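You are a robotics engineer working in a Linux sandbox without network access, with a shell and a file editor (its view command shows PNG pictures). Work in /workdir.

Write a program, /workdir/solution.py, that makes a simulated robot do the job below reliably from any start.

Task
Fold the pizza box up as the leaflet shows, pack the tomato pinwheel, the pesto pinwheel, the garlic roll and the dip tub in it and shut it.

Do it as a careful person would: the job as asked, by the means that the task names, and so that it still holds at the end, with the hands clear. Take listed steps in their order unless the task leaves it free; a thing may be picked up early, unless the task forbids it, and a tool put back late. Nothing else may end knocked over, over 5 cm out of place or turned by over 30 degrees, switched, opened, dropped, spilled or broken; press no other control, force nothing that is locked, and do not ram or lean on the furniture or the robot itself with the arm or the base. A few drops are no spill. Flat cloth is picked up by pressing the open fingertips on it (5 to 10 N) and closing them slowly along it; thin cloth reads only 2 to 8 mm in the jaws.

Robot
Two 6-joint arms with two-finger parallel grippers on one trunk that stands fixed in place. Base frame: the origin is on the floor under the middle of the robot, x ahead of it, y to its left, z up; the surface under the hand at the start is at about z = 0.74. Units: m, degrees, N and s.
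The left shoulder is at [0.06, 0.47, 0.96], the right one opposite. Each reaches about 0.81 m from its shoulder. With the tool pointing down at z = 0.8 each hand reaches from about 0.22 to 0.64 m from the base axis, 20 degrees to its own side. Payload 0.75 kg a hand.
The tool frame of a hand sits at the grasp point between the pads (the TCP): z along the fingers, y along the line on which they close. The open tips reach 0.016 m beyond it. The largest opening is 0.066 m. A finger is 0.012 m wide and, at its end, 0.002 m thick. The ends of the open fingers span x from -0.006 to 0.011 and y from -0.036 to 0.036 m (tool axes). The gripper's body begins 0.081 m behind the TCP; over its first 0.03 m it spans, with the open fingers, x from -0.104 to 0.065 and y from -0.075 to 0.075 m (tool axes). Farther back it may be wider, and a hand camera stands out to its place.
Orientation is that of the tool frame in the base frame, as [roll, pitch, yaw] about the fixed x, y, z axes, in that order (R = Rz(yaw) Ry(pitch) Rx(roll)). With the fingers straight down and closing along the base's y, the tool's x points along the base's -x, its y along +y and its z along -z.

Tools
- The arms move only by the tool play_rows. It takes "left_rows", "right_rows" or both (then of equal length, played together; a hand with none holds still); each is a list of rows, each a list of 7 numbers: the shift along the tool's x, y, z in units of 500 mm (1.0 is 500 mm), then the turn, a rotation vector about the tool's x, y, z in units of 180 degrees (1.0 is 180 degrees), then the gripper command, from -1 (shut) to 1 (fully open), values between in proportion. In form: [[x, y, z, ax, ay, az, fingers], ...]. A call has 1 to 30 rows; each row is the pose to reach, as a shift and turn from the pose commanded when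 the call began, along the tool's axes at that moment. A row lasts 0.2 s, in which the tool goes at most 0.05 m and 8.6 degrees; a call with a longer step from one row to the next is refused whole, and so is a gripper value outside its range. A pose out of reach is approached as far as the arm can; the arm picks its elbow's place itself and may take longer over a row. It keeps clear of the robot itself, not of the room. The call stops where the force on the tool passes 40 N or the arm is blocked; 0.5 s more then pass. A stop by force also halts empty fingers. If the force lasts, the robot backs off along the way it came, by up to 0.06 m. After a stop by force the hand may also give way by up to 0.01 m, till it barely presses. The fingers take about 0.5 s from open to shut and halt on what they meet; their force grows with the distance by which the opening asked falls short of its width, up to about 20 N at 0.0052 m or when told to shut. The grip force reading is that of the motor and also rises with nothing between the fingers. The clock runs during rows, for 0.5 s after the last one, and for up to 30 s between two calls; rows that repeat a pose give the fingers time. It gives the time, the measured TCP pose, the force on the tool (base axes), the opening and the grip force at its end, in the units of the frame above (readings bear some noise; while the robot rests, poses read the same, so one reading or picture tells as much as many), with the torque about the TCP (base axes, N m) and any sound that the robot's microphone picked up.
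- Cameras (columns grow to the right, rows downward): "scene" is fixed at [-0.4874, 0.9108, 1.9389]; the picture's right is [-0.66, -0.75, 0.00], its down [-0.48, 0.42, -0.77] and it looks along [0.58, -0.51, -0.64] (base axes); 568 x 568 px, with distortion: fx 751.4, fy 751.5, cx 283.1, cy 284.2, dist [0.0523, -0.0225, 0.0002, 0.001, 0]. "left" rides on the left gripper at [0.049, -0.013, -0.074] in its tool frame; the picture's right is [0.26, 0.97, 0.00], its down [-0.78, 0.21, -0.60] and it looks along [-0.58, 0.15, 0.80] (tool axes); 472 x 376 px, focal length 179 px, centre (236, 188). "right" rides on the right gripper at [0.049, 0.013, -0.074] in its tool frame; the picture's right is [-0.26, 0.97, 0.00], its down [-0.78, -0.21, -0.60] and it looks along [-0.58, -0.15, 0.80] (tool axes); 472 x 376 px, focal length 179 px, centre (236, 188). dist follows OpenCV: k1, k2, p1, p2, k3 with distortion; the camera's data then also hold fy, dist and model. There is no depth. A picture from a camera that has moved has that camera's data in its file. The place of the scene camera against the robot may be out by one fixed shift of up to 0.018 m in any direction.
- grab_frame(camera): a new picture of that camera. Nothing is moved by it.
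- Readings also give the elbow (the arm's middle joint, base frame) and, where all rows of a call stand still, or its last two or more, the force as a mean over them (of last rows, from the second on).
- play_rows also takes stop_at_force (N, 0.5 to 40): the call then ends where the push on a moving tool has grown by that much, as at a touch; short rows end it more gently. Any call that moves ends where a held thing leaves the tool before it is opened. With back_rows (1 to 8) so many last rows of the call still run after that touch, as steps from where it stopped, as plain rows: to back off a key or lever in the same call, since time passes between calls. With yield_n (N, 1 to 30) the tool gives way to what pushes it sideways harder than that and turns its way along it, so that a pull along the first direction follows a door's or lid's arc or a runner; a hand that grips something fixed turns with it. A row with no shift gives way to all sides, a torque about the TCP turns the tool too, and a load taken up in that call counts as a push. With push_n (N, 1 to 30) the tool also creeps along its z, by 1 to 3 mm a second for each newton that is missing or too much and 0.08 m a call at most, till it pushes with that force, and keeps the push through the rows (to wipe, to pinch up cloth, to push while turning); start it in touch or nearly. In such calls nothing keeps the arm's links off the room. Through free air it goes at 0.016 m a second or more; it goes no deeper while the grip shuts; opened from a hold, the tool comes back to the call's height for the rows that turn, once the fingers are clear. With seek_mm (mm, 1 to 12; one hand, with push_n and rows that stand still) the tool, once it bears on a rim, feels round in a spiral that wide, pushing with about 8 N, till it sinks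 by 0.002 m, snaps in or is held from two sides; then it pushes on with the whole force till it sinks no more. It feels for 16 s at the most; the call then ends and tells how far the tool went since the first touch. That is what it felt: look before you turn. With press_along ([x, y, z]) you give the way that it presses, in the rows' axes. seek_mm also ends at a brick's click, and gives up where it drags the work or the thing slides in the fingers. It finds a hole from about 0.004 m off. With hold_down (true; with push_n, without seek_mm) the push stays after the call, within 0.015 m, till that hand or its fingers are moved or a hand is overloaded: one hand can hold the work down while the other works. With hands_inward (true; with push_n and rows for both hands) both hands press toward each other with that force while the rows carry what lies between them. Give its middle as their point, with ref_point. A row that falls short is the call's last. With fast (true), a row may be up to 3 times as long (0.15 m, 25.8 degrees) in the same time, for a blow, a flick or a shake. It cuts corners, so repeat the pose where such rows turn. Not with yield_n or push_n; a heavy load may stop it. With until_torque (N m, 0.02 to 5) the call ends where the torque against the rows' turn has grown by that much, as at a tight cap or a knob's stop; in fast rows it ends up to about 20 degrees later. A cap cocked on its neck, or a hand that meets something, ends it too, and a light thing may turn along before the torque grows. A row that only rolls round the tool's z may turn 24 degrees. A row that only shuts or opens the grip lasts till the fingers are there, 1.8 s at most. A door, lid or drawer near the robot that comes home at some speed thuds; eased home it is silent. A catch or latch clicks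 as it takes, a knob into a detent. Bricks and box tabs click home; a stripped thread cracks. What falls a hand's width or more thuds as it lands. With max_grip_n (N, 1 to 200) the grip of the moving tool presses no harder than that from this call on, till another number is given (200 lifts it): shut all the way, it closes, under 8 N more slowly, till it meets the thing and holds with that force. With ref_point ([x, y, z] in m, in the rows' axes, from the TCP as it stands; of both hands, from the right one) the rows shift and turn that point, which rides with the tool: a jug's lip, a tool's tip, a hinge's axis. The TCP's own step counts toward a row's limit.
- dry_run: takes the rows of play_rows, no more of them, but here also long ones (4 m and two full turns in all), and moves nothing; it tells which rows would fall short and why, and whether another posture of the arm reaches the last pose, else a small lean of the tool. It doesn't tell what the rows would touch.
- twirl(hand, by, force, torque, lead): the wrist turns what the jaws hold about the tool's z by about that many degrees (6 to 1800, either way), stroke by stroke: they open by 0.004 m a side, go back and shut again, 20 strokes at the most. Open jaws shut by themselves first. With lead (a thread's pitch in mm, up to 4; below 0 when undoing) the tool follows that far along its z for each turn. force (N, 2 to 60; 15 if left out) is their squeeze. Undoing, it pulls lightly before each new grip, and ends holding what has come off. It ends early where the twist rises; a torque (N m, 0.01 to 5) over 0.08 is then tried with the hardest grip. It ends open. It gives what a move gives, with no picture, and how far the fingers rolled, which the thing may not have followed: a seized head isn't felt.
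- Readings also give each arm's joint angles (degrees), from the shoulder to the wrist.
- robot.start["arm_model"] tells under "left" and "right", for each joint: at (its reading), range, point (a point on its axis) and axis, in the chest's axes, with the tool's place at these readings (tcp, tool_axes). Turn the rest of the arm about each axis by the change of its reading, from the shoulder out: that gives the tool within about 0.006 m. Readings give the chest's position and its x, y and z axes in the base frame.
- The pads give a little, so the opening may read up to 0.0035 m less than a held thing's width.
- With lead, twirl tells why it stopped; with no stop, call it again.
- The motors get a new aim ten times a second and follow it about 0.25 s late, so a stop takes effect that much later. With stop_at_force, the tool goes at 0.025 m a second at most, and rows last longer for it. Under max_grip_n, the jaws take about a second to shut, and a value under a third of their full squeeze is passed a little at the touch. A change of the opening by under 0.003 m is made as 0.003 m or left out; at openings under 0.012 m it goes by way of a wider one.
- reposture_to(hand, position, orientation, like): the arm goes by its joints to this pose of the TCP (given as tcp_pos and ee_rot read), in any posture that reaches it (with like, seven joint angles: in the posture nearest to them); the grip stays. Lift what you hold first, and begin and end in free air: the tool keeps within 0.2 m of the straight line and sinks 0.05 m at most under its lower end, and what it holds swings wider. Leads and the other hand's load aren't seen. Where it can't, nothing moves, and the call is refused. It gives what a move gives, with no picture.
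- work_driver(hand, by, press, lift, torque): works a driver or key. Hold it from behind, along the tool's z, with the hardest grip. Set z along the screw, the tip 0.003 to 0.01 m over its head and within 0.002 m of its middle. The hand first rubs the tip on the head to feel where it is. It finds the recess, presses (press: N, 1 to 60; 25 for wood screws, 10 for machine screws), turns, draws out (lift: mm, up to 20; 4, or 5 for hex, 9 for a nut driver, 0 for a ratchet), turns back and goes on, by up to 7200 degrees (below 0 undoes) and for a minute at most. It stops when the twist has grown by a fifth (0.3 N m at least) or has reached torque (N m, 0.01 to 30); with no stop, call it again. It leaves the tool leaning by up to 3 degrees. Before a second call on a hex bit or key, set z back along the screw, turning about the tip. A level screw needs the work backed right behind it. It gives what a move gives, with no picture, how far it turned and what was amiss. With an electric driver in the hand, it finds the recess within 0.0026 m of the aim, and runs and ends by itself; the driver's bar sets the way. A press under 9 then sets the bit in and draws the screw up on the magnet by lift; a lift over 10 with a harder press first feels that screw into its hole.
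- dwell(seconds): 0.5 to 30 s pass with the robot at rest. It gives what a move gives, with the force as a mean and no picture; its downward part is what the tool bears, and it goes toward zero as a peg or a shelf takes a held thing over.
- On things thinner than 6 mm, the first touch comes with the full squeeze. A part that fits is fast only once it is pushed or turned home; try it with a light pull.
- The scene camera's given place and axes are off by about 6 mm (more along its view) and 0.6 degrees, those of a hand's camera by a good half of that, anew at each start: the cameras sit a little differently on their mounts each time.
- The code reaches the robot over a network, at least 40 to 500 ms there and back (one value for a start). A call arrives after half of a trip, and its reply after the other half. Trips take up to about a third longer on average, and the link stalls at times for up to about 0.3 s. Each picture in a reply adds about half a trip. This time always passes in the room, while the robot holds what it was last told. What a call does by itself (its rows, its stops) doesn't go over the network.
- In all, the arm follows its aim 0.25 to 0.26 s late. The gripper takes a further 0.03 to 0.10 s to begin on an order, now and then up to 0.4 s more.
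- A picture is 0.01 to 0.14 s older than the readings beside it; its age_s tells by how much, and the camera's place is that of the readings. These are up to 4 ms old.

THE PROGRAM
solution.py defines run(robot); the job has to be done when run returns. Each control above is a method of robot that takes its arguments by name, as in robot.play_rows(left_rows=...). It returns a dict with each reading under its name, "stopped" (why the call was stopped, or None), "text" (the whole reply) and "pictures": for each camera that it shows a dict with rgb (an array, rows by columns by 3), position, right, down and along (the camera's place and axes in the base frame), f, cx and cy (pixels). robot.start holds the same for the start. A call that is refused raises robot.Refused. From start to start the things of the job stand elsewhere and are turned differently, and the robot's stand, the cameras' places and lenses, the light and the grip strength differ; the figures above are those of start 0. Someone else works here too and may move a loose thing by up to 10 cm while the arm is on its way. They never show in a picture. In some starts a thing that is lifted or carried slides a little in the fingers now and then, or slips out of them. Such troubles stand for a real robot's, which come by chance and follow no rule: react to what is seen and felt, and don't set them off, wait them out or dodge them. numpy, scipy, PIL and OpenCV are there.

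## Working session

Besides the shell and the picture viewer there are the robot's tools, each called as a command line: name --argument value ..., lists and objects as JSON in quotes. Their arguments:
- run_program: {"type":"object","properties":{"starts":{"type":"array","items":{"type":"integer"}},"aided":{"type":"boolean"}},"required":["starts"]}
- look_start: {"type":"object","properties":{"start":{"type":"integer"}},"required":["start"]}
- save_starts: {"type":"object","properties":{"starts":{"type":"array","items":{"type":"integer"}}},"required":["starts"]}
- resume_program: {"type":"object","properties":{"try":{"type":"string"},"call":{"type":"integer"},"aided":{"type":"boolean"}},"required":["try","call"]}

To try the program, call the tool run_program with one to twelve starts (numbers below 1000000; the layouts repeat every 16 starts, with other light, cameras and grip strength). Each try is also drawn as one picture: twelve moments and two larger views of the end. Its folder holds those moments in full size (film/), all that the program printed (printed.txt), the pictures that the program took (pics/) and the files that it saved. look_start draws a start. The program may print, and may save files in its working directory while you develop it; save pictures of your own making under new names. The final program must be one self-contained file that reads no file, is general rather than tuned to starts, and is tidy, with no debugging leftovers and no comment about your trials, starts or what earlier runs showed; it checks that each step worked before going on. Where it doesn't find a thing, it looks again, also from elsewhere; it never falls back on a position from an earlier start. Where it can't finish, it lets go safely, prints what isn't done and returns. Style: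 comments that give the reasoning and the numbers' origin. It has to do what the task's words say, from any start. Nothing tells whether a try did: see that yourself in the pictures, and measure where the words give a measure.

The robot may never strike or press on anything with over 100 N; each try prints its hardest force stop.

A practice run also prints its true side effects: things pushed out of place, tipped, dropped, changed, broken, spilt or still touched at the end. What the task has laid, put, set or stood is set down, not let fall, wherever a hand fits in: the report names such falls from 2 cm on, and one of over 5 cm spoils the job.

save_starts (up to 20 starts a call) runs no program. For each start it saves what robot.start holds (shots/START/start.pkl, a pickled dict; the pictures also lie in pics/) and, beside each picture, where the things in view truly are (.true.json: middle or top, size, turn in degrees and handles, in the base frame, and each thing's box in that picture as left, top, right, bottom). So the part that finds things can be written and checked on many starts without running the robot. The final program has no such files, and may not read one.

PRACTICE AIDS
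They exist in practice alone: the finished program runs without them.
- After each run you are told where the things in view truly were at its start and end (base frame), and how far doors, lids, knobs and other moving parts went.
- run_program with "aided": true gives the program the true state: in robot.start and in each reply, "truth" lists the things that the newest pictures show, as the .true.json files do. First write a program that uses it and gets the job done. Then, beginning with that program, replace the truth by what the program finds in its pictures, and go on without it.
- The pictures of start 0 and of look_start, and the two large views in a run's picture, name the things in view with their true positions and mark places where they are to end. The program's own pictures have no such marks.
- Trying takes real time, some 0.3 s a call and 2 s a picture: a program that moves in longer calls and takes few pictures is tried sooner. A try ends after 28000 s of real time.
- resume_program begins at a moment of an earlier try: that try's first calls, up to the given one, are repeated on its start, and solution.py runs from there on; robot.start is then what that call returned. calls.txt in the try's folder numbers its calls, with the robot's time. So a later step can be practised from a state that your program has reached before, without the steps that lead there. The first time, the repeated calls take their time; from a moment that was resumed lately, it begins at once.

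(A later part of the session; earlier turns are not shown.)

```bash
cd /workdir && cp solution.py final_105.py && cp -r src src_105 && sed -n 1,620p solution.py
```

```text
"""Fold a flat pizza box as its leaflet shows, pack the four foods in it and shut it.

The arms are soft and their readings are some degrees off, so nothing is done by the readings alone.
A hinged model of the card is fitted to the pictures of all three cameras. That one fit gives the box's
place and creases and also the errors of arms and cameras, and every move is planned in the box's frame.

Creases spring back, so each panel is bent well past its place. One hand works while the other pins or
holds the card. Each step is checked by the jaws' opening, by sound or by a picture; one that has failed
is begun again from a new look.
"""
import re
from contextlib import suppress
from copy import deepcopy
from functools import partial
from itertools import product

import cv2
import numpy as np
from numpy.lib.stride_tricks import sliding_window_view
from scipy.ndimage import map_coordinates
from scipy.signal import fftconvolve
from scipy.spatial.transform import Rotation

# Lengths are millimetres and angles degrees throughout; only the calls to the robot use metres.
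HANDS = ("left", "right")
X, Y, UP = np.eye(3)
NONE = np.zeros(3)
# The table's top and near edge in the base frame, and the top of the 12 mm serving board.
TABLE, TABLE_EDGE, BOARD = 740.0, 270.0, 752.0


def turn(vec):
    return cv2.Rodrigues(np.radians(np.asarray(vec, float)))[0]


def turn_vec(R):
    return Rotation.from_matrix(R).as_rotvec(degrees=True)


def Rx(a):
    return turn([a, 0, 0])


def Ry(a):
    return turn([0, a, 0])


def Rz(a):
    return turn([0, 0, a])


def vec(*a):
    return np.array(a, float)


def norm(v):
    return float(np.linalg.norm(v))


def unit(v):
    return np.asarray(v, float) / norm(v)


def cos(a):
    return np.cos(np.radians(a))


def sin(a):
    return np.sin(np.radians(a))


def atan2(y, x):
    return np.degrees(np.arctan2(y, x))


def wrap(a):
    return (a + 180) % 360 - 180


class Trouble(Exception):
    """A step did not come out as it should."""


# ---------------------------------------------------------------- the arm

# Link lengths from robot.start["arm_model"], with all joints turned back to zero.
UPPER = vec(59.55, 0, 300)
FORE = 300.0
WRIST_TO_TCP = 199.7
DOWN = np.diag([-1.0, 1.0, -1.0])
SHOULDER = {"left": vec(60, 470, 960), "right": vec(60, -470, 960)}


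def forward(hand, q):
    """TCP, tool axes and the six joints' axes and points."""
    s = SHOULDER[hand]
    R0 = Rz(q[0])
    elbow = s + R0 @ Ry(q[1]) @ UPPER
    R2 = R0 @ Ry(q[1] + q[2])
    wrist = elbow + R2[:, 2] * FORE
    R3 = R2 @ Rz(q[3])
    R = R3 @ Ry(q[4]) @ Rz(q[5])
    axes = np.array([UP, R0[:, 1], R0[:, 1], R2[:, 2], R3[:, 1], R[:, 2]])
    return wrist + R[:, 2] * WRIST_TO_TCP, R, axes, np.array([s, s, elbow, wrist, wrist, wrist])


def inverse(hand, p, R):
    """The joints for a tool pose (elbow up, wrist bent down), or None out of reach."""
    w = p - R[:, 2] * WRIST_TO_TCP - SHOULDER[hand]
    a, skew = norm(UPPER), atan2(UPPER[0], UPPER[2])
    c = (w @ w - a * a - FORE * FORE) / (2 * a * FORE)
    if c > 0.9995:
        return None
    bend = np.degrees(np.arccos(c))
    q0 = atan2(w[1], w[0])
    q1 = atan2(np.hypot(w[0], w[1]), w[2]) - atan2(FORE * sin(bend), a + FORE * c) - skew
    M = (Rz(q0) @ Ry(q1 + bend + skew)).T @ R
    q4 = np.degrees(np.arccos(np.clip(M[2, 2], -1, 1)))
    return vec(q0, q1, bend + skew, atan2(M[1, 2], M[0, 2]), q4, atan2(M[2, 1], -M[2, 0]))


def weight_torque(hand, q):
    """Rough torque of the arm's own weight on each joint (N m): three lumps, upper arm to hand."""
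    _, R, axes, at = forward(hand, q)
    torque = np.zeros(6)
    for last, kg, c in ((1, 0.8, 0.3 * at[1] + 0.7 * at[2]), (2, 0.75, 0.4 * at[2] + 0.6 * at[3]),
                        (5, 0.9, at[3] + 90 * R[:, 2] - 12 * R[:, 0])):
        arm = (c - at[:last + 1]) / 1000
        torque[:last + 1] += 9.81 * kg * (axes[:last + 1, 1] * arm[:, 0] - axes[:last + 1, 0] * arm[:, 1])
    return torque


def tool(azimuth, lean, roll=0.0):
    """Fingers leaning from straight down toward an azimuth; at roll 0 the camera is underneath."""
    return Rz(azimuth) @ Ry(-lean) @ DOWN @ Rz(roll)


def balls(hand, q, gap):
    """The arm from the elbow on as spheres (x, y, z, radius), sized by the gripper's stated spans and by pictures.

    The first ten are the fingers, then come the rail, the camera, the motor, the wrist and the forearm."""
    p, R, _, at = forward(hand, q)
    lens = 13 if hand == "right" else -13
    local = [(x, s * (gap / 2 + y), z, r) for x, y, z, r in
             ((2.5, 2, 12, 5), (2, 5, 0, 9), (1, 9, -15, 13), (0, 12, -32, 18), (0, 15, -55, 24)) for s in (1, -1)]
    local += [(0, y, -91, 25) for y in (-56, -28, 0, 28, 56)]
    local += [(50, lens, -82, 13), (-50, 0, -125, 16), (-88, 0, -116, 30), (-6, 0, -128, 32), (0, 0, -165, 28)]
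    local = np.array(local, float)
    fore = [np.r_[at[3] + (at[2] - at[3]) * k / FORE, r]
            for k, r in ((0, 32), (50, 42), (95, 42), (150, 30), (210, 30), (255, 32), (300, 42))]
    return np.r_[np.c_[local[:, :3] @ R.T + p, local[:, 3]], fore]


def apart(a, b):
    return float((np.linalg.norm(a[:, None, :3] - b[:, :3], axis=2) - a[:, None, 3] - b[:, 3]).min())


# ---------------------------------------------------------------- the box

# Box frame: origin on the table under the middle of the base, +y toward the front wall, -y toward
# the lid, +x toward the side that is far from the robot. Outlines are those of the flat blank,
# as measured in pictures of it.
CARD = 3.0


def mirror(outline):
    return [(-x, y) for x, y in outline[::-1]]


def both(half):
    return half + mirror(half)


def blank():
    """name: (parent, a point of its crease, the crease's axis for folding inward, outline)."""
    panels = {
        "base": (None, (0, 0), (0, 0), both([(81.5, -86.5), (81.5, 86.5)])),
        "front": ("base", (0, 86.5), (1, 0), both([(81.6, 86.5), (81.6, 136.5)])),
        "top": ("front", (0, 136.5), (1, 0), both([(78, 136.5), (78, 143.6)])),
        "inner": ("top", (0, 143.6), (1, 0),
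                  both([(78, 143.6), (75.5, 192), (62, 192), (60, 195), (29, 195), (27, 192)])),
        "back": ("base", (0, -86.5), (-1, 0), both([(81.4, -136.6), (81.4, -86.5)])),
        "lid": ("back", (0, -136.6), (-1, 0), both([(77.2, -299), (77.3, -136.6)])),
        "flap": ("lid", (0, -299), (-1, 0), both([(60, -340.3), (71, -299)])),
    }
    for s, side in ((1, "far"), (-1, "near")):
        f = (lambda outline: outline) if s > 0 else mirror
        panels[side] = ("base", (81.5 * s, 0), (0, -s),
                        f([(81.5, -83.3), (131.5, -83.3), (131.5, 83.3), (81.5, 83.3)]))
        panels[side + " front ear"] = (side, (0, 83.3), (1, 0), f(
            [(84.9, 83.3), (129.7, 83.3), (129.7, 123.8), (119, 142.4), (84.9, 142.4)]))
        panels[side + " back ear"] = (side, (0, -83.3), (-1, 0), f(
            [(84.9, -139.4), (119.2, -139.4), (129.7, -120), (129.7, -83.3), (84.9, -83.3)]))
        panels[side + " wing"] = ("lid", (77.3 * s, 0), (0, -s), f(
            [(77.3, -291), (117.9, -275.5), (118, -188), (109.8, -169.3), (101.4, -156.6),
             (93.5, -148.6), (86, -143.3), (77.3, -141.8)]))
    return {k: (v[0], vec(*v[1], CARD / 2), vec(*v[2], 0), np.array(v[3], float)) for k, v in panels.items()}


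PANELS = blank()
NAMES = list(PANELS)
PANEL_BLOCK = {k: (np.r_[v[3].min(0), 0], np.r_[v[3].max(0), CARD]) for k, v in PANELS.items()}
# The outlines in short steps, so that they can be drawn even where a corner lies behind a camera.
RIMS = {k: np.array([(*p, CARD / 2) for a, b in zip(v[3], np.roll(v[3], -1, 0))
                     for p in np.linspace(a, b, 8, endpoint=False)]) for k, v in PANELS.items()}
SLOT = [(26.8, 77), (26.8, 81.5), (63.2, 81.5), (63.2, 77)]


def inside(outline, p):
    a, b = outline[:, None], np.roll(outline, -1, 0)[:, None]
    across = (a[..., 1] > p[:, 1]) != (b[..., 1] > p[:, 1])
    x = a[..., 0] + (b[..., 0] - a[..., 0]) * (p[:, 1] - a[..., 1]) / (b[..., 1] - a[..., 1] + 1e-9)
    return (across & (p[:, 0] < x)).sum(0) % 2 == 1


def face_samples():
    """Points spread evenly over each panel, from a 10 mm lattice that is askew to its edges."""
    P = np.array([(x, y, CARD / 2) for x, y in product(range(-380, 380, 10), repeat=2)]) @ Rz(31.7).T
    return {name: P[inside(panel[3], P)] for name, panel in PANELS.items()}


def edge_samples():
    """Points every 4 mm along the panels' rims: panel, place, outward normal, the panel beyond a crease."""
    rims = [(n, PANELS[n][3]) for n in NAMES] + [("base", np.array(s)) for s in (SLOT, mirror(SLOT))]
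    panel, place, normal, beyond = [], [], [], []
    for name, outline in rims:
        for a, b in zip(outline, np.roll(outline, -1, 0)):
            length = norm(b - a)
            if length < 4:
                continue
            count, t = max(1, int(length / 4)), (b - a) / length
            p = a + np.outer(1.5 + (np.arange(count) + 0.5) / count * (length - 3), t)
            n = vec(t[1], -t[0])
            other = np.full(count, -1)
            for k, m in enumerate(NAMES):
                if m != name:
                    other[inside(PANELS[m][3], p + n)] = k
            panel += [NAMES.index(name)] * count
            place += list(p)
            normal += [n] * count
            beyond += list(other)
    return np.array(panel), np.array(place), np.array(normal), np.array(beyond)


FACES = face_samples()
EDGE_PANEL, EDGE_PLACE, EDGE_NORMAL, EDGE_BEYOND = edge_samples()


def ancestry():
    moves = np.zeros((len(NAMES), len(NAMES)), bool)
    for i, name in enumerate(NAMES):
        while name != "base":
            moves[i, NAMES.index(name)] = True
            name = PANELS[name][0]
    return moves


MOVED_BY = ancestry()


def fold(angles, R=np.eye(3), t=np.zeros(3)):
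    """For each panel the map (R, t) from the flat blank to its folded place."""
    out = {"base": (R, t)}
    for name, (parent, pivot, axis, _) in PANELS.items():
        if parent:
            Rp, tp = out[parent]
            Q = turn(axis * angles.get(name, 0.0))
            out[name] = (Rp @ Q, tp + Rp @ (pivot - Q @ pivot))
    return out


# ---------------------------------------------------------------- seeing

# A hull round one finger of the shut hand, a little wider than its outline in the pictures: tool axes, from the tip.
FINGER = np.array([(7, -1, 1), (7, 4, 1), (-6, -1, 1), (19, -1, -50), (21, 30, -45), (25, 35, -85), (-25, -1, -85)])


class Camera:
    """A picture with the place it was taken from."""

    def __init__(self, name, pic, q=None):
        self.name, self.q = name, q
        self.given = (np.array(pic["position"]) * 1000, np.array([pic["right"], pic["down"], pic["along"]]).T)
        self.p, self.R = self.given
        self.f = vec(pic["f"], pic.get("fy", pic["f"]))
        self.centre = vec(pic["cx"], pic["cy"]) - 0.5
        self.dist = np.array(pic["dist"]) if "dist" in pic else None
        im = cv2.GaussianBlur(np.asarray(pic["rgb"], np.float32), (0, 0), 0.7)
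        self.light, self.brown = im.mean(2), im[..., 0] - im[..., 2]
        # Log ratios of the colours don't change in a shadow. The grey table gives the colour cast.
        red, green, blue = np.log(im + 4).transpose(2, 0, 1)
        grey = (abs(red - blue) < 0.2) & (self.light > 60)
        self.warm, self.red = (c - (np.median(c[grey]) if grey.any() else 0) for c in (red - blue, red - green))
        # 1 for card (warm 0.53, red 0.2), -1 for grey, 0 for wood (red 0.37) and for the black robot.
        self.card = np.where(self.warm > 0.27, (self.red < 0.3) & (self.light > 25), -1.0 * (self.light > 62))
        self.card = self.card.astype(np.float32)

    def hide(self, mask):
        """Leave out the robot: its shiny parts would pass for table, and its dark ones, lit by the card, for card."""
        self.card[(mask > 0) & ((self.card < 0) | (self.light < 62))] = 0

    def hide_arm(self, spheres):
        depth = (spheres[:, :3] - self.p) @ self.R[:, 2]
        mask = np.zeros(self.card.shape, np.uint8)
        for u, r, d in zip(self.project(spheres[:, :3]), spheres[:, 3], depth):
            if d > 1.5 * r:
                cv2.circle(mask, np.clip(u, -9999, 9999).astype(int).tolist(), int(1.25 * r * self.f[0] / d), 1, -1)
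        self.hide(mask)

    def hide_fingers(self, tips, R, gap):
        """For the hand that carries the camera."""
        mask = np.zeros(self.card.shape, np.uint8)
        for side in (1, -1):
            corners = self.project((FINGER + Y * gap / 2) * vec(1, side, 1) @ R.T + tips)
            cv2.fillConvexPoly(mask, cv2.convexHull(corners.astype(np.int32)), 1)
        self.hide(mask)

    def project(self, P):
        Q = (P - self.p) @ self.R
        x = Q[..., :2] / np.maximum(Q[..., 2:], 1.0)
        if self.dist is not None:
            k1, k2, p1, p2, k3 = self.dist
            r2, a, b = np.minimum((x * x).sum(-1, keepdims=True), 1), x[..., :1], x[..., 1:]
            x = x * (1 + r2 * (k1 + r2 * (k2 + r2 * k3))) + np.concatenate(
                [2 * p1 * a * b + p2 * (r2 + 2 * a * a), p1 * (r2 + 2 * b * b) + 2 * p2 * a * b], -1)
        return x * self.f + self.centre

    def sample(self, image, u, outside=np.nan):
        return map_coordinates(image, [u[..., 1], u[..., 0]], order=1, cval=outside)


# Layout of the estimate: for each arm 6 joint offsets, 2 flexes under weight and the camera's seat
# (shift, turn); the scene camera's seat; the box's x, y, table height and yaw; one angle a crease.
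ARM_AT = {"left": 0, "right": 14}
SCENE_AT, BOX_AT, CREASE_AT = 28, 34, 38
STATE = CREASE_AT + len(NAMES)
# From this angle on a crease can stand against the table like a cut edge.
SHARP_CREASE = 50
# Three straight edges of each open fingertip, in tool axes: a point, the next one, and one inside the finger.
FINGER_EDGES = np.array([[(a + d * k) * side, (a + d * (k + 0.02)) * side, vec(2.5, 36, 4) * side]
                         for a, d in ((vec(-2.5, 33, 16), vec(9.8, 0, 0)), (vec(7.3, 35.1, 16), vec(4.2, 8.4, -20)),
                                      (vec(-2.5, 33, 16), vec(-6, 1.6, -20)))
                         for k in (0.15, 0.3, 0.5, 0.7, 0.85) for side in (vec(1, 1, 1), vec(1, -1, 1))])


class Estimate:
    """All that is only known from pictures, as one Gaussian, updated picture by picture."""

    def __init__(self):
        self.forget()

    def forget(self):
        """The spreads cover the stated errors: 2 to 6 degrees at the tool, up to 18 mm for the scene camera."""
        arm = [0.8, 0.5, 0.5, 2.2, 1.3, 3.0, 0.05, 0.1, 3, 3, 3, 0.4, 0.4, 0.4]
        spread = vec(*arm, *arm, 12, 12, 12, 0.7, 0.7, 0.7, 20, 20, 0.5, 4, *[0.02] * len(NAMES))
        self.x, self.C = np.zeros(STATE), np.diag(spread ** 2)
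        # The search for the blank starts from the middle of the table between the arms.
        self.x[BOX_AT:BOX_AT + 3] = 470, 0, TABLE

    def joint_error(self, hand, q, x=None):
        x = (self.x if x is None else x)[ARM_AT[hand]:]
        return x[:6] + vec(0, x[6], x[7], 0, 0, 0) * weight_torque(hand, q)

    def box(self, x=None):
        x = self.x if x is None else x
        return Rz(x[BOX_AT + 3]), x[BOX_AT:BOX_AT + 3].copy()

    def angles(self, x=None):
        return dict(zip(NAMES, (self.x if x is None else x)[CREASE_AT:STATE]))

    def panels(self, x=None):
        return fold(self.angles(x), *self.box(x))

    def reset(self, i, value, spread):
        self.x[i] = value
        self.C[i, :] = self.C[:, i] = 0
        self.C[i, i] = spread ** 2

    def expect(self, name, angle, spread):
        self.reset(CREASE_AT + NAMES.index(name), angle, spread)

    def shaken(self, shift, yaw):
        for i, s in ((0, shift), (1, shift), (3, yaw)):
            self.C[BOX_AT + i, BOX_AT + i] += s * s

    def moved(self, x, y, yaw, spread):
        self.x[BOX_AT:BOX_AT + 2], self.x[BOX_AT + 3] = (x, y), yaw
        self.shaken(spread, spread / 2 + 1)

    def seat(self, cam, x):
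        """Put the camera where x says (x[STATE:] is this picture's own small error).

        Returns the screws (index, turn axis, point, shift) by which the entries of x move it."""
        p, R = cam.given
        eye, none = np.eye(3), np.zeros(3)
        if cam.name == "scene":
            i, pivot, frame, screws = SCENE_AT, p, eye, []
        else:
            a = ARM_AT[cam.name]
            p0, R0 = forward(cam.name, cam.q)[:2]
            pivot, frame, axes, at = forward(cam.name, cam.q + self.joint_error(cam.name, cam.q, x))
            p, R, i = pivot + frame @ R0.T @ (p - p0), frame @ R0.T @ R, a + 8
            load = weight_torque(cam.name, cam.q)
            screws = [(a + j, axes[j], at[j], none) for j in range(6)]
            screws += [(a + 5 + j, axes[j] * load[j], at[j], none) for j in (1, 2)]
        for first, axes in ((i, frame), (STATE, eye)):
            p, R = p + axes @ x[first:first + 3], turn(axes @ x[first + 3:first + 6]) @ R
            screws += [(first + j, none, p, axes[:, j]) for j in range(3)]
            screws += [(first + 3 + j, axes[:, j], p, none) for j in range(3)]
        cam.p, cam.R = p, R
        return screws

    def place(self, cam):
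        self.seat(cam, np.r_[self.x, np.zeros(6)])
        return cam

    def rims(self, cam, x):
        """The rim samples on the faces that look toward the camera: places and outward normals."""
        panels = self.panels(x)
        P, N = np.zeros((len(EDGE_PANEL), 3)), np.zeros((len(EDGE_PANEL), 3))
        facing = np.zeros(len(EDGE_PANEL))
        for k, name in enumerate(NAMES):
            R, t = panels[name]
            m = EDGE_PANEL == k
            mid = EDGE_PLACE[m] @ R[:, :2].T + R[:, 2] * CARD / 2 + t
            facing[m] = (cam.p - mid) @ R[:, 2] / np.linalg.norm(cam.p - mid, axis=1)
            P[m] = mid + np.outer(np.sign(facing[m]), R[:, 2] * CARD / 2)
            N[m] = EDGE_NORMAL[m] @ R[:, :2].T
        return panels, P, N, facing

    @staticmethod
    def crossings(cam, panels, P):
        """For the sight line to each point: is card in front of it, is card behind it?"""
        ray = P - cam.p
        depth = np.linalg.norm(ray, axis=1)
        before, behind = np.zeros(len(P), bool), np.zeros(len(P), bool)
        for name, (R, t) in panels.items():
            o, d = (cam.p - t) @ R, ray @ R
            s = (CARD / 2 - o[2]) / np.where(abs(d[:, 2]) < 1e-6, 1e-6, d[:, 2])
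            hit = (s > 0) & inside(PANELS[name][3], o[:2] + s[:, None] * d[:, :2])
            before |= hit & (s * depth < depth - 2)
            behind |= hit & (s * depth >= depth - 2)
        return before, behind

    def fit_fingers(self, cam):
        """The open fingertips in a hand's own picture tell how its camera is shifted on its mount."""
        p, R = forward(cam.name, cam.q)[:2]
        cam.p, cam.R = cam.given
        shift, light = np.zeros(3), np.log(cam.light + 10)
        for step, count in ((1, 11), (0.25, 4)):
            shifts = shift + step * np.array(list(product(range(-count, count + 1), repeat=3)))
            u, ahead, within = np.moveaxis(cam.project((FINGER_EDGES - shifts[:, None, None]) @ R.T + p), 2, 0)
            n = (ahead - u)[..., ::-1] * [1, -1]
            n *= np.sign(((u - within) * n).sum(-1, keepdims=True)) / np.linalg.norm(n, axis=-1, keepdims=True)
            contrast = (cam.sample(light, u + n, 0) - cam.sample(light, u - n, 0)).mean(1)
            shift = shifts[contrast.argmax()]
        if contrast.max() > 0.3:
            for k in range(3):
                self.reset(ARM_AT[cam.name] + 8 + k, shift[k], 0.6)

    def search(self, cams, span, turns, gain=0.06):
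        """Try the box at every 4 mm within `span` and at these yaws; move it if it covers card far better there.

        Returns whether it moved, and the share of its area that is now seen on card, summed over the cameras."""
        panels, cell, storey = fold(self.angles()), 4.0, 12.0
        P = np.concatenate([FACES[name] @ R.T + t for name, (R, t) in panels.items()])
        level = np.round((P[:, 2] - 2) / storey).clip(0).astype(int)
        m, n = int(span / cell), int(np.hypot(*P[:, :2].T).max() / cell) + 2
        ticks, (_, c) = np.arange(-m - n, m + n + 1) * cell, self.box()
        maps = np.zeros((level.max() + 1, len(ticks), len(ticks)), np.float32)
        for k, cam in product(set(level), cams):
            grid = np.stack(np.meshgrid(ticks, ticks, 2 + k * storey, indexing="ij"), -1)[:, :, 0] + c
            maps[k] += cam.sample(cam.card, cam.project(grid), 0) * ((grid - cam.p) @ cam.R[:, 2] > 25)
        windows = sliding_window_view(maps, (2 * m + 1, 2 * m + 1), (1, 2))
        yaws = self.x[BOX_AT + 3] + np.r_[0, turns]
        scores = np.array([windows[(level, *(np.round((P @ Rz(yaw).T)[:, :2] / cell).astype(int) + n).T)].mean(0)
                           for yaw in yaws])
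        k, i, j = np.unravel_index(scores.argmax(), scores.shape)
        moved = scores.max() > scores[0, m - 1:m + 2, m - 1:m + 2].max() + gain
        if moved:
            self.reset(BOX_AT, c[0] + (i - m) * cell, 8)
            self.reset(BOX_AT + 1, c[1] + (j - m) * cell, 8)
            self.reset(BOX_AT + 3, wrap(yaws[k]), 3)
        return moved, scores.max()

    def apparent(self, cam):
        """Where this camera alone would put the box."""
        alone = deepcopy(self)
        alone.search([cam], 120, (), gain=0)
        return alone.box()[1]

    def aim_scene(self, cam, apparent):
        """Turn the scene camera so that what it saw at `apparent` lies where the hands found the box."""
        by = np.degrees(np.cross(unit(apparent - cam.p), unit(self.box()[1] - cam.p)))
        for k in range(3):
            self.reset(SCENE_AT + 3 + k, by[k], 0.4)

    def choose(self, cams, options):
        """Of some sets of crease angles, the one whose outline covers most card and least table.

        A rim as wide as the estimate's error, 2.5 mm, doesn't count against any. The first set is
        the expected one, and stands unless another is better by 500 square mm."""
        scores = np.zeros(len(options))
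        scores[0] = 500
        for k, option in enumerate(options):
            panels = fold({**self.angles(), **option}, *self.box())
            outlines = [RIMS[name] @ R.T + t for name, (R, t) in panels.items()]
            for cam in cams:
                covered = np.zeros(cam.card.shape, np.uint8)
                for P in outlines:
                    cv2.fillPoly(covered, [np.clip(cam.project(P) * 4, -40000, 40000).astype(np.int32)], 1, shift=2)
                at = next(iter(option))
                R, t = self.panels()[at]
                pixel = norm(R @ RIMS[at].mean(0) + t - cam.p) / cam.f[0]
                rim = np.ones((2 * round(2.5 / pixel) + 1,) * 2)
                scores[k] += pixel ** 2 * (np.sum(cam.card[cv2.dilate(covered, rim) > 0] > 0)
                                           - np.sum(cam.card[cv2.erode(covered, rim) > 0] < 0))
        return options[scores.argmax()]

    def update(self, cam, rounds=7):
        """Pull the estimate onto the card's edges in a picture. Returns (matched, expected) samples."""
        own = [0.2] * 3 + [0.01] * 3 if cam.name == "scene" else [0.7] * 3 + [0.15] * 3
        prior = np.r_[self.x, np.zeros(6)]
        C = np.zeros((STATE + 6, STATE + 6))
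        C[:STATE, :STATE], C[STATE:, STATE:] = self.C, np.diag(vec(*own) ** 2)
        info, x, wide = np.linalg.inv(C), prior.copy(), C
        level = np.percentile(cam.brown, 92)
        # A crease shows as an edge once it is well folded. It belongs to the later of its two panels.
        cut = (EDGE_BEYOND < 0) | (self.x[CREASE_AT + np.maximum(EDGE_PANEL, EDGE_BEYOND)] > SHARP_CREASE)
        robot = cv2.dilate((cv2.blur(cam.light, (7, 7)) < 48).astype(np.float32), np.ones((5, 5)))
        for k in range(rounds):
            screws = self.seat(cam, x)
            panels, P, N, facing = self.rims(cam, x)
            u = cam.project(P)
            ok = cut & ((P - cam.p) @ cam.R[:, 2] > 25) & (abs(facing) > 0.12)
            ok &= cam.sample(robot, u, 1) == 0
            i = np.flatnonzero(ok)
            before, behind = self.crossings(cam, panels, P[i] + N[i] * 1.5)
            i = i[~before & ~behind]
            P, N, u = P[i], N[i], u[i]
            if len(i) < 8:
                return 0, len(i)
            D = np.stack([cam.project(P + e * 0.1) - u for e in np.eye(3)], -1) * 10
            tangent = np.cross(np.array([panels[n][0][:, 2] for n in NAMES])[EDGE_PANEL[i]], N)
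            n = np.einsum("nij,nj->ni", D, tangent)[:, ::-1] * [1, -1]
            n /= np.linalg.norm(n, axis=1)[:, None] + 1e-9
            n *= np.sign(np.einsum("ni,nij,nj->n", n, D, N))[:, None]
            g = np.einsum("ni,nij->nj", n, D)
            J = np.zeros((len(i), STATE + 6))
            swing = lambda axis, at: (g * np.cross(np.radians(axis), P - at)).sum(1)
            for j, axis, at, shift in screws:
                J[:, j] = -swing(axis, at) - g @ shift
            J[:, BOX_AT:BOX_AT + 3] = g
            J[:, BOX_AT + 3] = swing(UP, x[BOX_AT:BOX_AT + 3])
            for j, name in enumerate(NAMES):
                R, t = panels[name]
                J[:, CREASE_AT + j] = swing(R @ PANELS[name][2], R @ PANELS[name][1] + t) * MOVED_BY[EDGE_PANEL[i], j]
            # Search as far as the doubt that is left; it is narrowed from round to round.
            reach = np.clip(2.5 * np.sqrt(((J @ wide) * J).sum(1)), 2.5, 30)
            s = np.arange(-np.ceil(reach.max()) - 1.5, np.ceil(reach.max()) + 1.6, 0.5)
            line = u[:, None] + s[:, None] * n[:, None]
            profile = cam.sample(cam.brown, line)
            fall, s = np.nan_to_num(profile[:, :-4] - profile[:, 4:]), s[2:-2]
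            fall[cam.sample(robot, line[:, 2:-2], 1) > 0] = 0
            best = np.argmax(fall * np.exp(-0.4 * (s / reach[:, None]) ** 2) * (abs(s) <= reach[:, None]), 1)
            best, row = np.clip(best, 1, len(s) - 2), np.arange(len(i))
            a, b, c = fall[row, best - 1], fall[row, best], fall[row, best + 1]
            miss = s[best] + 0.5 * np.clip((a - c) / (2 * np.minimum(a - 2 * b + c, -1e-6)), -1, 1)
            found = (b > 0.2 * level) & (a > 0) & (c > 0)
            step, scale = np.zeros(STATE + 6), np.maximum(0.6, reach / 5)
            for _ in range(5):
                # Neighbouring samples share their errors, so four of them count as one.
                w = found / (1 + ((miss - J @ step) / scale) ** 2) ** 1.5 / scale ** 2 / 4
                H = info + J.T @ (J * w[:, None])
                step = np.linalg.solve(H, J.T @ (w * miss) + info @ (prior - x))
            x = x + step
            post = np.linalg.inv(H)
            wide = post + C * 0.3 ** (k + 1)
        good = found & (abs(miss - J @ step) < 1.2)
        self.seat(cam, x)
        self.x, self.C = x[:STATE], (post + post.T)[:STATE, :STATE] / 2
        return int(good.sum()), len(i)


# ---------------------------------------------------------------- the food

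# name: (height of the rings that show it, width in the jaws, its place in the box, the hand's azimuth there).
# The places are 62 mm apart, which leaves room for the wings beside them. The jaws open along a diagonal,
# where there is most room; at the back it is the one that passes between the ears.
FOOD = {"tomato pinwheel": (23, 52, (31, -32), -45), "pesto pinwheel": (23, 52, (-31, -32), 45),
        "garlic roll": (15, 42, (31, 30), -45), "dip tub": (29, 46, (-31, 30), -45)}
FOOD_RADIUS = 27.0


def spot_food(cam, name, around, span, taken=()):
    """The likeliest place of a food within `span` of a point on the surface that it stands on, or None.

    The picture is laid onto the level of the food's rings, a point a mm. A filter for circular symmetry
    answers to spiral, lid and outline alike, and not to the board's grain; colour tells which food it is."""
    ticks = np.arange(-span - 32, span + 33.0)
    grid = np.stack(np.meshgrid(ticks, ticks, FOOD[name][0], indexing="ij"), -1)[:, :, 0] + around
    u = cam.project(grid)
    light, red, warm = (cam.sample(c, u, 0) for c in (cam.light, cam.red, cam.warm))
    seen = ((warm > 0.3) | (light > 62)) & ((grid - cam.p) @ cam.R[:, 2] > 25)
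    x, y = np.mgrid[-32:33, -32:33]

    def mean(image, inner, outer, kernel=1):
        ring = (np.hypot(x, y) >= inner) & (np.hypot(x, y) <= outer)
        return fftconvolve(image, ring * kernel / ring.sum(), "valid").real

    def rings(image, faint, inner, outer):
        gx, gy = np.gradient(image)
        direction = (gx + 1j * gy) ** 2 / (gx * gx + gy * gy + faint ** 2)
        return mean(direction, inner, outer, np.exp(-2j * np.arctan2(y, x)))

    def between(value, low, high):
        return np.clip(np.minimum(value - low, high - value) / 0.06 + 0.5, 0, 1)

    share, shade = mean(seen * 1.0, 0, 18), np.log(light + 10)
    redness, warmth = (mean(c * seen, 0, 18) / np.maximum(share, 0.3) for c in (red, warm))
```

run_program --starts '[1300,1301,1302,1303,1304,1305,1306,1307,1308,1309,1310,1311]'

```text
start 1300: the program ran to its end; ended at 913 s after 416 calls; force stops 0; side effects: none; picture: runs/105_start1300/film.png
truly, at the start (base frame, m): pizza box middle [0.476, -0.06, 0.741], turned -162.0 degrees; tomato pinwheel middle [0.427, 0.258, 0.764], turned -46.0 degrees; pizza box inside top [0.477, -0.062, 0.743], turned -162.0 degrees; pesto pinwheel middle [0.47, 0.335, 0.764], turned 84.0 degrees; garlic roll middle [0.543, 0.287, 0.767], turned -76.0 degrees; dip tub middle [0.584, 0.363, 0.767], turned -76.0 degrees; serving board middle [0.505, 0.31, 0.746], turned -76.0 degrees; pizza box right front ear middle [0.34, 0.013, 0.741], turned to -0.0 degrees (shut 90.0, open 0.0); pizza box right side middle [0.375, -0.094, 0.741], turned to 0.0 degrees (shut 90.0, open 0.0); pizza box front wall middle [0.441, 0.046, 0.741], turned to -0.0 degrees (shut 90.0, open 0.0); pizza box wall top middle [0.432, 0.073,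 0.741], turned to -0.0 degrees (shut 90.0, open 0.0); pizza box inner wall middle [0.424, 0.099, 0.741], turned to 0.0 degrees (shut 90.0, open 0.0); pizza box right back ear middle [0.409, -0.199, 0.741], turned to 0.0 degrees (shut 90.0, open 0.0); pizza box left front ear middle [0.542, 0.08, 0.741], turned to -0.0 degrees (shut 90.0, open 0.0); pizza box back wall middle [0.511, -0.167, 0.741], turned to -0.0 degrees (shut 90.0, open 0.0); pizza box left side middle [0.577, -0.027, 0.741], turned to 0.0 degrees (shut 90.0, open 0.0)
truly, at the end (base frame, m): pizza box middle [0.395, -0.025, 0.741], turned -175.0 degrees; serving board middle [0.505, 0.31, 0.746], turned -76.0 degrees; pizza box back wall middle [0.402, -0.112, 0.767], turned to 87.4 degrees (shut 90.0, open 0.0); pizza box wall top middle [0.388, 0.059, 0.792], turned to 89.0 degrees (shut 90.0, open 0.0); pizza box front wall middle [0.387, 0.062, 0.767], turned to 89.4 degrees (shut 90.0, open 0.0); pizza box lid flap middle [0.388, 0.05, 0.774], turned to 88.0 degrees (shut 90.0, open 0.0); pizza box right lid wing middle [0.321, -0.035, 0.774], turned to 97.4 degrees (shut 90.0, open 0.0); pizza box right side middle [0.313, -0.032, 0.767], turned to 89.6 degrees (shut 90.0, open 0.0); pizza box lid middle [0.395, -0.032, 0.793], turned to 91.5 degrees (shut 90.0, open 0.0)
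truly, parts that move: pizza box right front ear turns from 90 (shut) to 0 (open) degrees: -0 at the start, -17.8 to 156.7 on the way, 89.6 at the end; pizza box right side turns from 90 (shut) to 0 (open) degrees: 0 at the start, -1.9 to 143.1 on the way, 89.6 at the end; pizza box front wall turns from 90 (shut) to 0 (open) degrees: -0 at the start, -0 to 91 on the way, 89.4 at the end; pizza box wall top turns from 90 (shut) to 0 (open) degrees: -0 at the start, -0 to 97.7 on the way, 89 at the end; pizza box inner wall turns from 90 (shut) to 0 (open) degrees: 0 at the start, 0 to 113.1 on the way, 90.2 at the end; pizza box right back ear turns from 90 (shut) to 0 (open) degrees: 0 at the start, -17.8 to 172 on the way, 89.4 at the end; pizza box left front ear turns from 90 (shut) to 0 (open) degrees: -0 at the start, -14.5 to 146.1 on the way, 89.6 at the end; pizza box back wall turns from 90 (shut) to 0 (open) degrees: -0 at the start, -0.7 to 90.6 on the way, 87.4 at the end
The box is folded, packed and shut.

start 1301: the program ran to its end; ended at 818 s after 400 calls; force stops 0; side effects: none; picture: runs/105_start1301/film.png
truly, at the start (base frame, m): pizza box middle [0.449, -0.02, 0.741], turned -170.0 degrees; tomato pinwheel middle [0.366, 0.259, 0.764], turned -57.0 degrees; pizza box inside top [0.449, -0.022, 0.743], turned -170.0 degrees; pesto pinwheel middle [0.423, 0.325, 0.764], turned 73.0 degrees; garlic roll middle [0.486, 0.264, 0.767], turned -87.0 degrees; dip tub middle [0.541, 0.331, 0.767], turned -87.0 degrees; serving board middle [0.453, 0.295, 0.746], turned -87.0 degrees; pizza box right side middle [0.344, -0.039, 0.741], turned to 0.0 degrees (shut 90.0, open 0.0); pizza box inner wall middle [0.419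, 0.145, 0.741], turned to 0.0 degrees (shut 90.0, open 0.0); pizza box right front ear middle [0.324, 0.071, 0.741], turned to -0.0 degrees (shut 90.0, open 0.0); pizza box wall top middle [0.424, 0.118, 0.741], turned to -0.0 degrees (shut 90.0, open 0.0); pizza box right back ear middle [0.364, -0.149, 0.741], turned to 0.0 degrees (shut 90.0, open 0.0); pizza box front wall middle [0.429, 0.09, 0.741], turned to -0.0 degrees (shut 90.0, open 0.0); pizza box left front ear middle [0.534, 0.109, 0.741], turned to -0.0 degrees (shut 90.0, open 0.0); pizza box back wall middle [0.469, -0.13, 0.741], turned to -0.0 degrees (shut 90.0, open 0.0); pizza box right lid wing middle [0.393, -0.255, 0.741], turned to 0.0 degrees (shut 90.0, open 0.0)
truly, at the end (base frame, m): pizza box middle [0.396, -0.025, 0.741], turned -175.0 degrees; serving board middle [0.453, 0.295, 0.746], turned -87.0 degrees; pizza box back wall middle [0.404, -0.112, 0.767], turned to 87.6 degrees (shut 90.0, open 0.0); pizza box wall top middle [0.389, 0.058, 0.792], turned to 88.4 degrees (shut 90.0, open 0.0); pizza box front wall middle [0.389, 0.061, 0.767], turned to 89.4 degrees (shut 90.0, open 0.0); pizza box lid flap middle [0.39, 0.05, 0.773], turned to 88.0 degrees (shut 90.0, open 0.0); pizza box right lid wing middle [0.322, -0.035, 0.773], turned to 96.7 degrees (shut 90.0, open 0.0); pizza box right side middle [0.315, -0.032, 0.767], turned to 89.4 degrees (shut 90.0, open 0.0); pizza box lid middle [0.397, -0.032, 0.793], turned to 91.6 degrees (shut 90.0, open 0.0)
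truly, parts that move: pizza box right side turns from 90 (shut) to 0 (open) degrees: 0 at the start, -7 to 141.6 on the way, 89.4 at the end; pizza box inner wall turns from 90 (shut) to 0 (open) degrees: 0 at the start, 0 to 111.8 on the way, 90.8 at the end; pizza box right front ear turns from 90 (shut) to 0 (open) degrees: -0 at the start, -14.3 to 155.5 on the way, 89.6 at the end; pizza box wall top turns from 90 (shut) to 0 (open) degrees: -0 at the start, -0 to 95.6 on the way, 88.4 at the end; pizza box right back ear turns from 90 (shut) to 0 (open) degrees: 0 at the start, -14.3 to 172 on the way, 92.7 at the end; pizza box front wall turns from 90 (shut) to 0 (open) degrees: -0 at the start, -0 to 91.3 on the way, 89.4 at the end; pizza box left front ear turns from 90 (shut) to 0 (open) degrees: -0 at the start, -9.2 to 148.4 on the way, 89.6 at the end; pizza box back wall turns from 90 (shut) to 0 (open) degrees: -0 at the start, -1.9 to 90.6 on the way, 87.6 at the end
The box is folded, packed and shut.

start 1302: the program ran to its end; ended at 890 s after 412 calls; force stops 0; side effects: none; picture: runs/105_start1302/film.png
truly, at the start (base frame, m): pizza box middle [0.475, -0.066, 0.741], turned -164.0 degrees; tomato pinwheel middle [0.419, 0.239, 0.764], turned -63.0 degrees; pizza box inside top [0.476, -0.068, 0.743], turned -164.0 degrees; pesto pinwheel middle [0.482, 0.299, 0.764], turned 67.0 degrees; garlic roll middle [0.539, 0.232, 0.767], turned -93.0 degrees; dip tub middle [0.6, 0.293, 0.767], turned -93.0 degrees; pizza box right front ear middle [0.341, 0.012, 0.741], turned to -0.0 degrees (shut 90.0, open 0.0); serving board middle [0.508, 0.266, 0.746], turned -93.0 degrees; pizza box right side middle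 [0.373, -0.096, 0.741], turned to 0.0 degrees (shut 90.0, open 0.0); pizza box front wall middle [0.444, 0.041, 0.741], turned to -0.0 degrees (shut 90.0, open 0.0); pizza box wall top middle [0.436, 0.069, 0.741], turned to -0.0 degrees (shut 90.0, open 0.0); pizza box inner wall middle [0.428, 0.095, 0.741], turned to 0.0 degrees (shut 90.0, open 0.0); pizza box right back ear middle [0.404, -0.203, 0.741], turned to 0.0 degrees (shut 90.0, open 0.0); pizza box back wall middle [0.506, -0.173, 0.741], turned to -0.0 degrees (shut 90.0, open 0.0); pizza box left front ear middle [0.546, 0.072, 0.741], turned to -0.0 degrees (shut 90.0, open 0.0); pizza box left side middle [0.578, -0.036, 0.741], turned to 0.0 degrees (shut 90.0, open 0.0)
truly, at the end (base frame, m): pizza box middle [0.397, -0.03, 0.741], turned -175.0 degrees; serving board middle [0.508, 0.266, 0.746], turned -93.0 degrees; pizza box back wall middle [0.404, -0.117, 0.767], turned to 87.6 degrees (shut 90.0, open 0.0); pizza box wall top middle [0.39, 0.054, 0.792], turned to 90.0 degrees (shut 90.0, open 0.0); pizza box front wall middle [0.39, 0.057, 0.767], turned to 89.4 degrees (shut 90.0, open 0.0); pizza box inner wall middle [0.39, 0.05, 0.767], turned to 89.2 degrees (shut 90.0, open 0.0); pizza box right lid wing middle [0.323, -0.039, 0.774], turned to 96.9 degrees (shut 90.0, open 0.0); pizza box lid flap middle [0.391, 0.045, 0.774], turned to 88.2 degrees (shut 90.0, open 0.0); pizza box right side middle [0.315, -0.036, 0.767], turned to 89.4 degrees (shut 90.0, open 0.0); pizza box lid middle [0.397, -0.037, 0.793], turned to 91.4 degrees (shut 90.0, open 0.0)
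truly, parts that move: pizza box right front ear turns from 90 (shut) to 0 (open) degrees: -0 at the start, -18.3 to 156.8 on the way, 89.6 at the end; pizza box right side turns from 90 (shut) to 0 (open) degrees: 0 at the start, -2 to 143.2 on the way, 89.4 at the end; pizza box front wall turns from 90 (shut) to 0 (open) degrees: -0 at the start, -0 to 91 on the way, 89.4 at the end; pizza box wall top turns from 90 (shut) to 0 (open) degrees: -0 at the start, -0 to 98.3 on the way, 90 at the end; pizza box inner wall turns from 90 (shut) to 0 (open) degrees: 0 at the start, 0 to 110 on the way, 89.2 at the end; pizza box right back ear turns from 90 (shut) to 0 (open) degrees: 0 at the start, -18.3 to 172 on the way, 91.7 at the end; pizza box back wall turns from 90 (shut) to 0 (open) degrees: -0 at the start, -0.6 to 90.6 on the way, 87.6 at the end; pizza box left front ear turns from 90 (shut) to 0 (open) degrees: -0 at the start, -11.5 to 142.4 on the way, 89.6 at the end
The box is folded, packed and shut.

start 1303: the program ran to its end; ended at 1025 s after 426 calls; force stops 0; side effects: none; picture: runs/105_start1303/film.png
truly, at the start (base frame, m): pizza box middle [0.43, -0.008, 0.741], turned 141.0 degrees; tomato pinwheel middle [0.336, 0.286, 0.764], turned -58.0 degrees; pizza box inside top [0.429, -0.01, 0.743], turned 141.0 degrees; pesto pinwheel middle [0.394, 0.352, 0.764], turned 72.0 degrees; garlic roll middle [0.456, 0.29, 0.767], turned -88.0 degrees; dip tub middle [0.512, 0.356, 0.767], turned -88.0 degrees; pizza box right back ear middle [0.277, -0.027, 0.741], turned to 0.0 degrees (shut 90.0, open 0.0); pizza box right side middle [0.348, 0.059, 0.741], turned to 0.0 degrees (shut 90.0, open 0.0); pizza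 box back wall middle [0.359, -0.095, 0.741], turned to -0.0 degrees (shut 90.0, open 0.0); pizza box right lid wing middle [0.215, -0.119, 0.741], turned to 0.0 degrees (shut 90.0, open 0.0); serving board middle [0.423, 0.321, 0.746], turned -88.0 degrees; pizza box lid middle [0.292, -0.177, 0.741], turned to -0.0 degrees (shut 90.0, open 0.0); pizza box right front ear middle [0.419, 0.146, 0.741], turned to -0.0 degrees (shut 90.0, open 0.0); pizza box front wall middle [0.501, 0.078, 0.741], turned to -0.0 degrees (shut 90.0, open 0.0); pizza box left back ear middle [0.442, -0.162, 0.741], turned to 0.0 degrees (shut 90.0, open 0.0); pizza box left side middle [0.513, -0.076, 0.741], turned to -0.0 degrees (shut 90.0, open 0.0)
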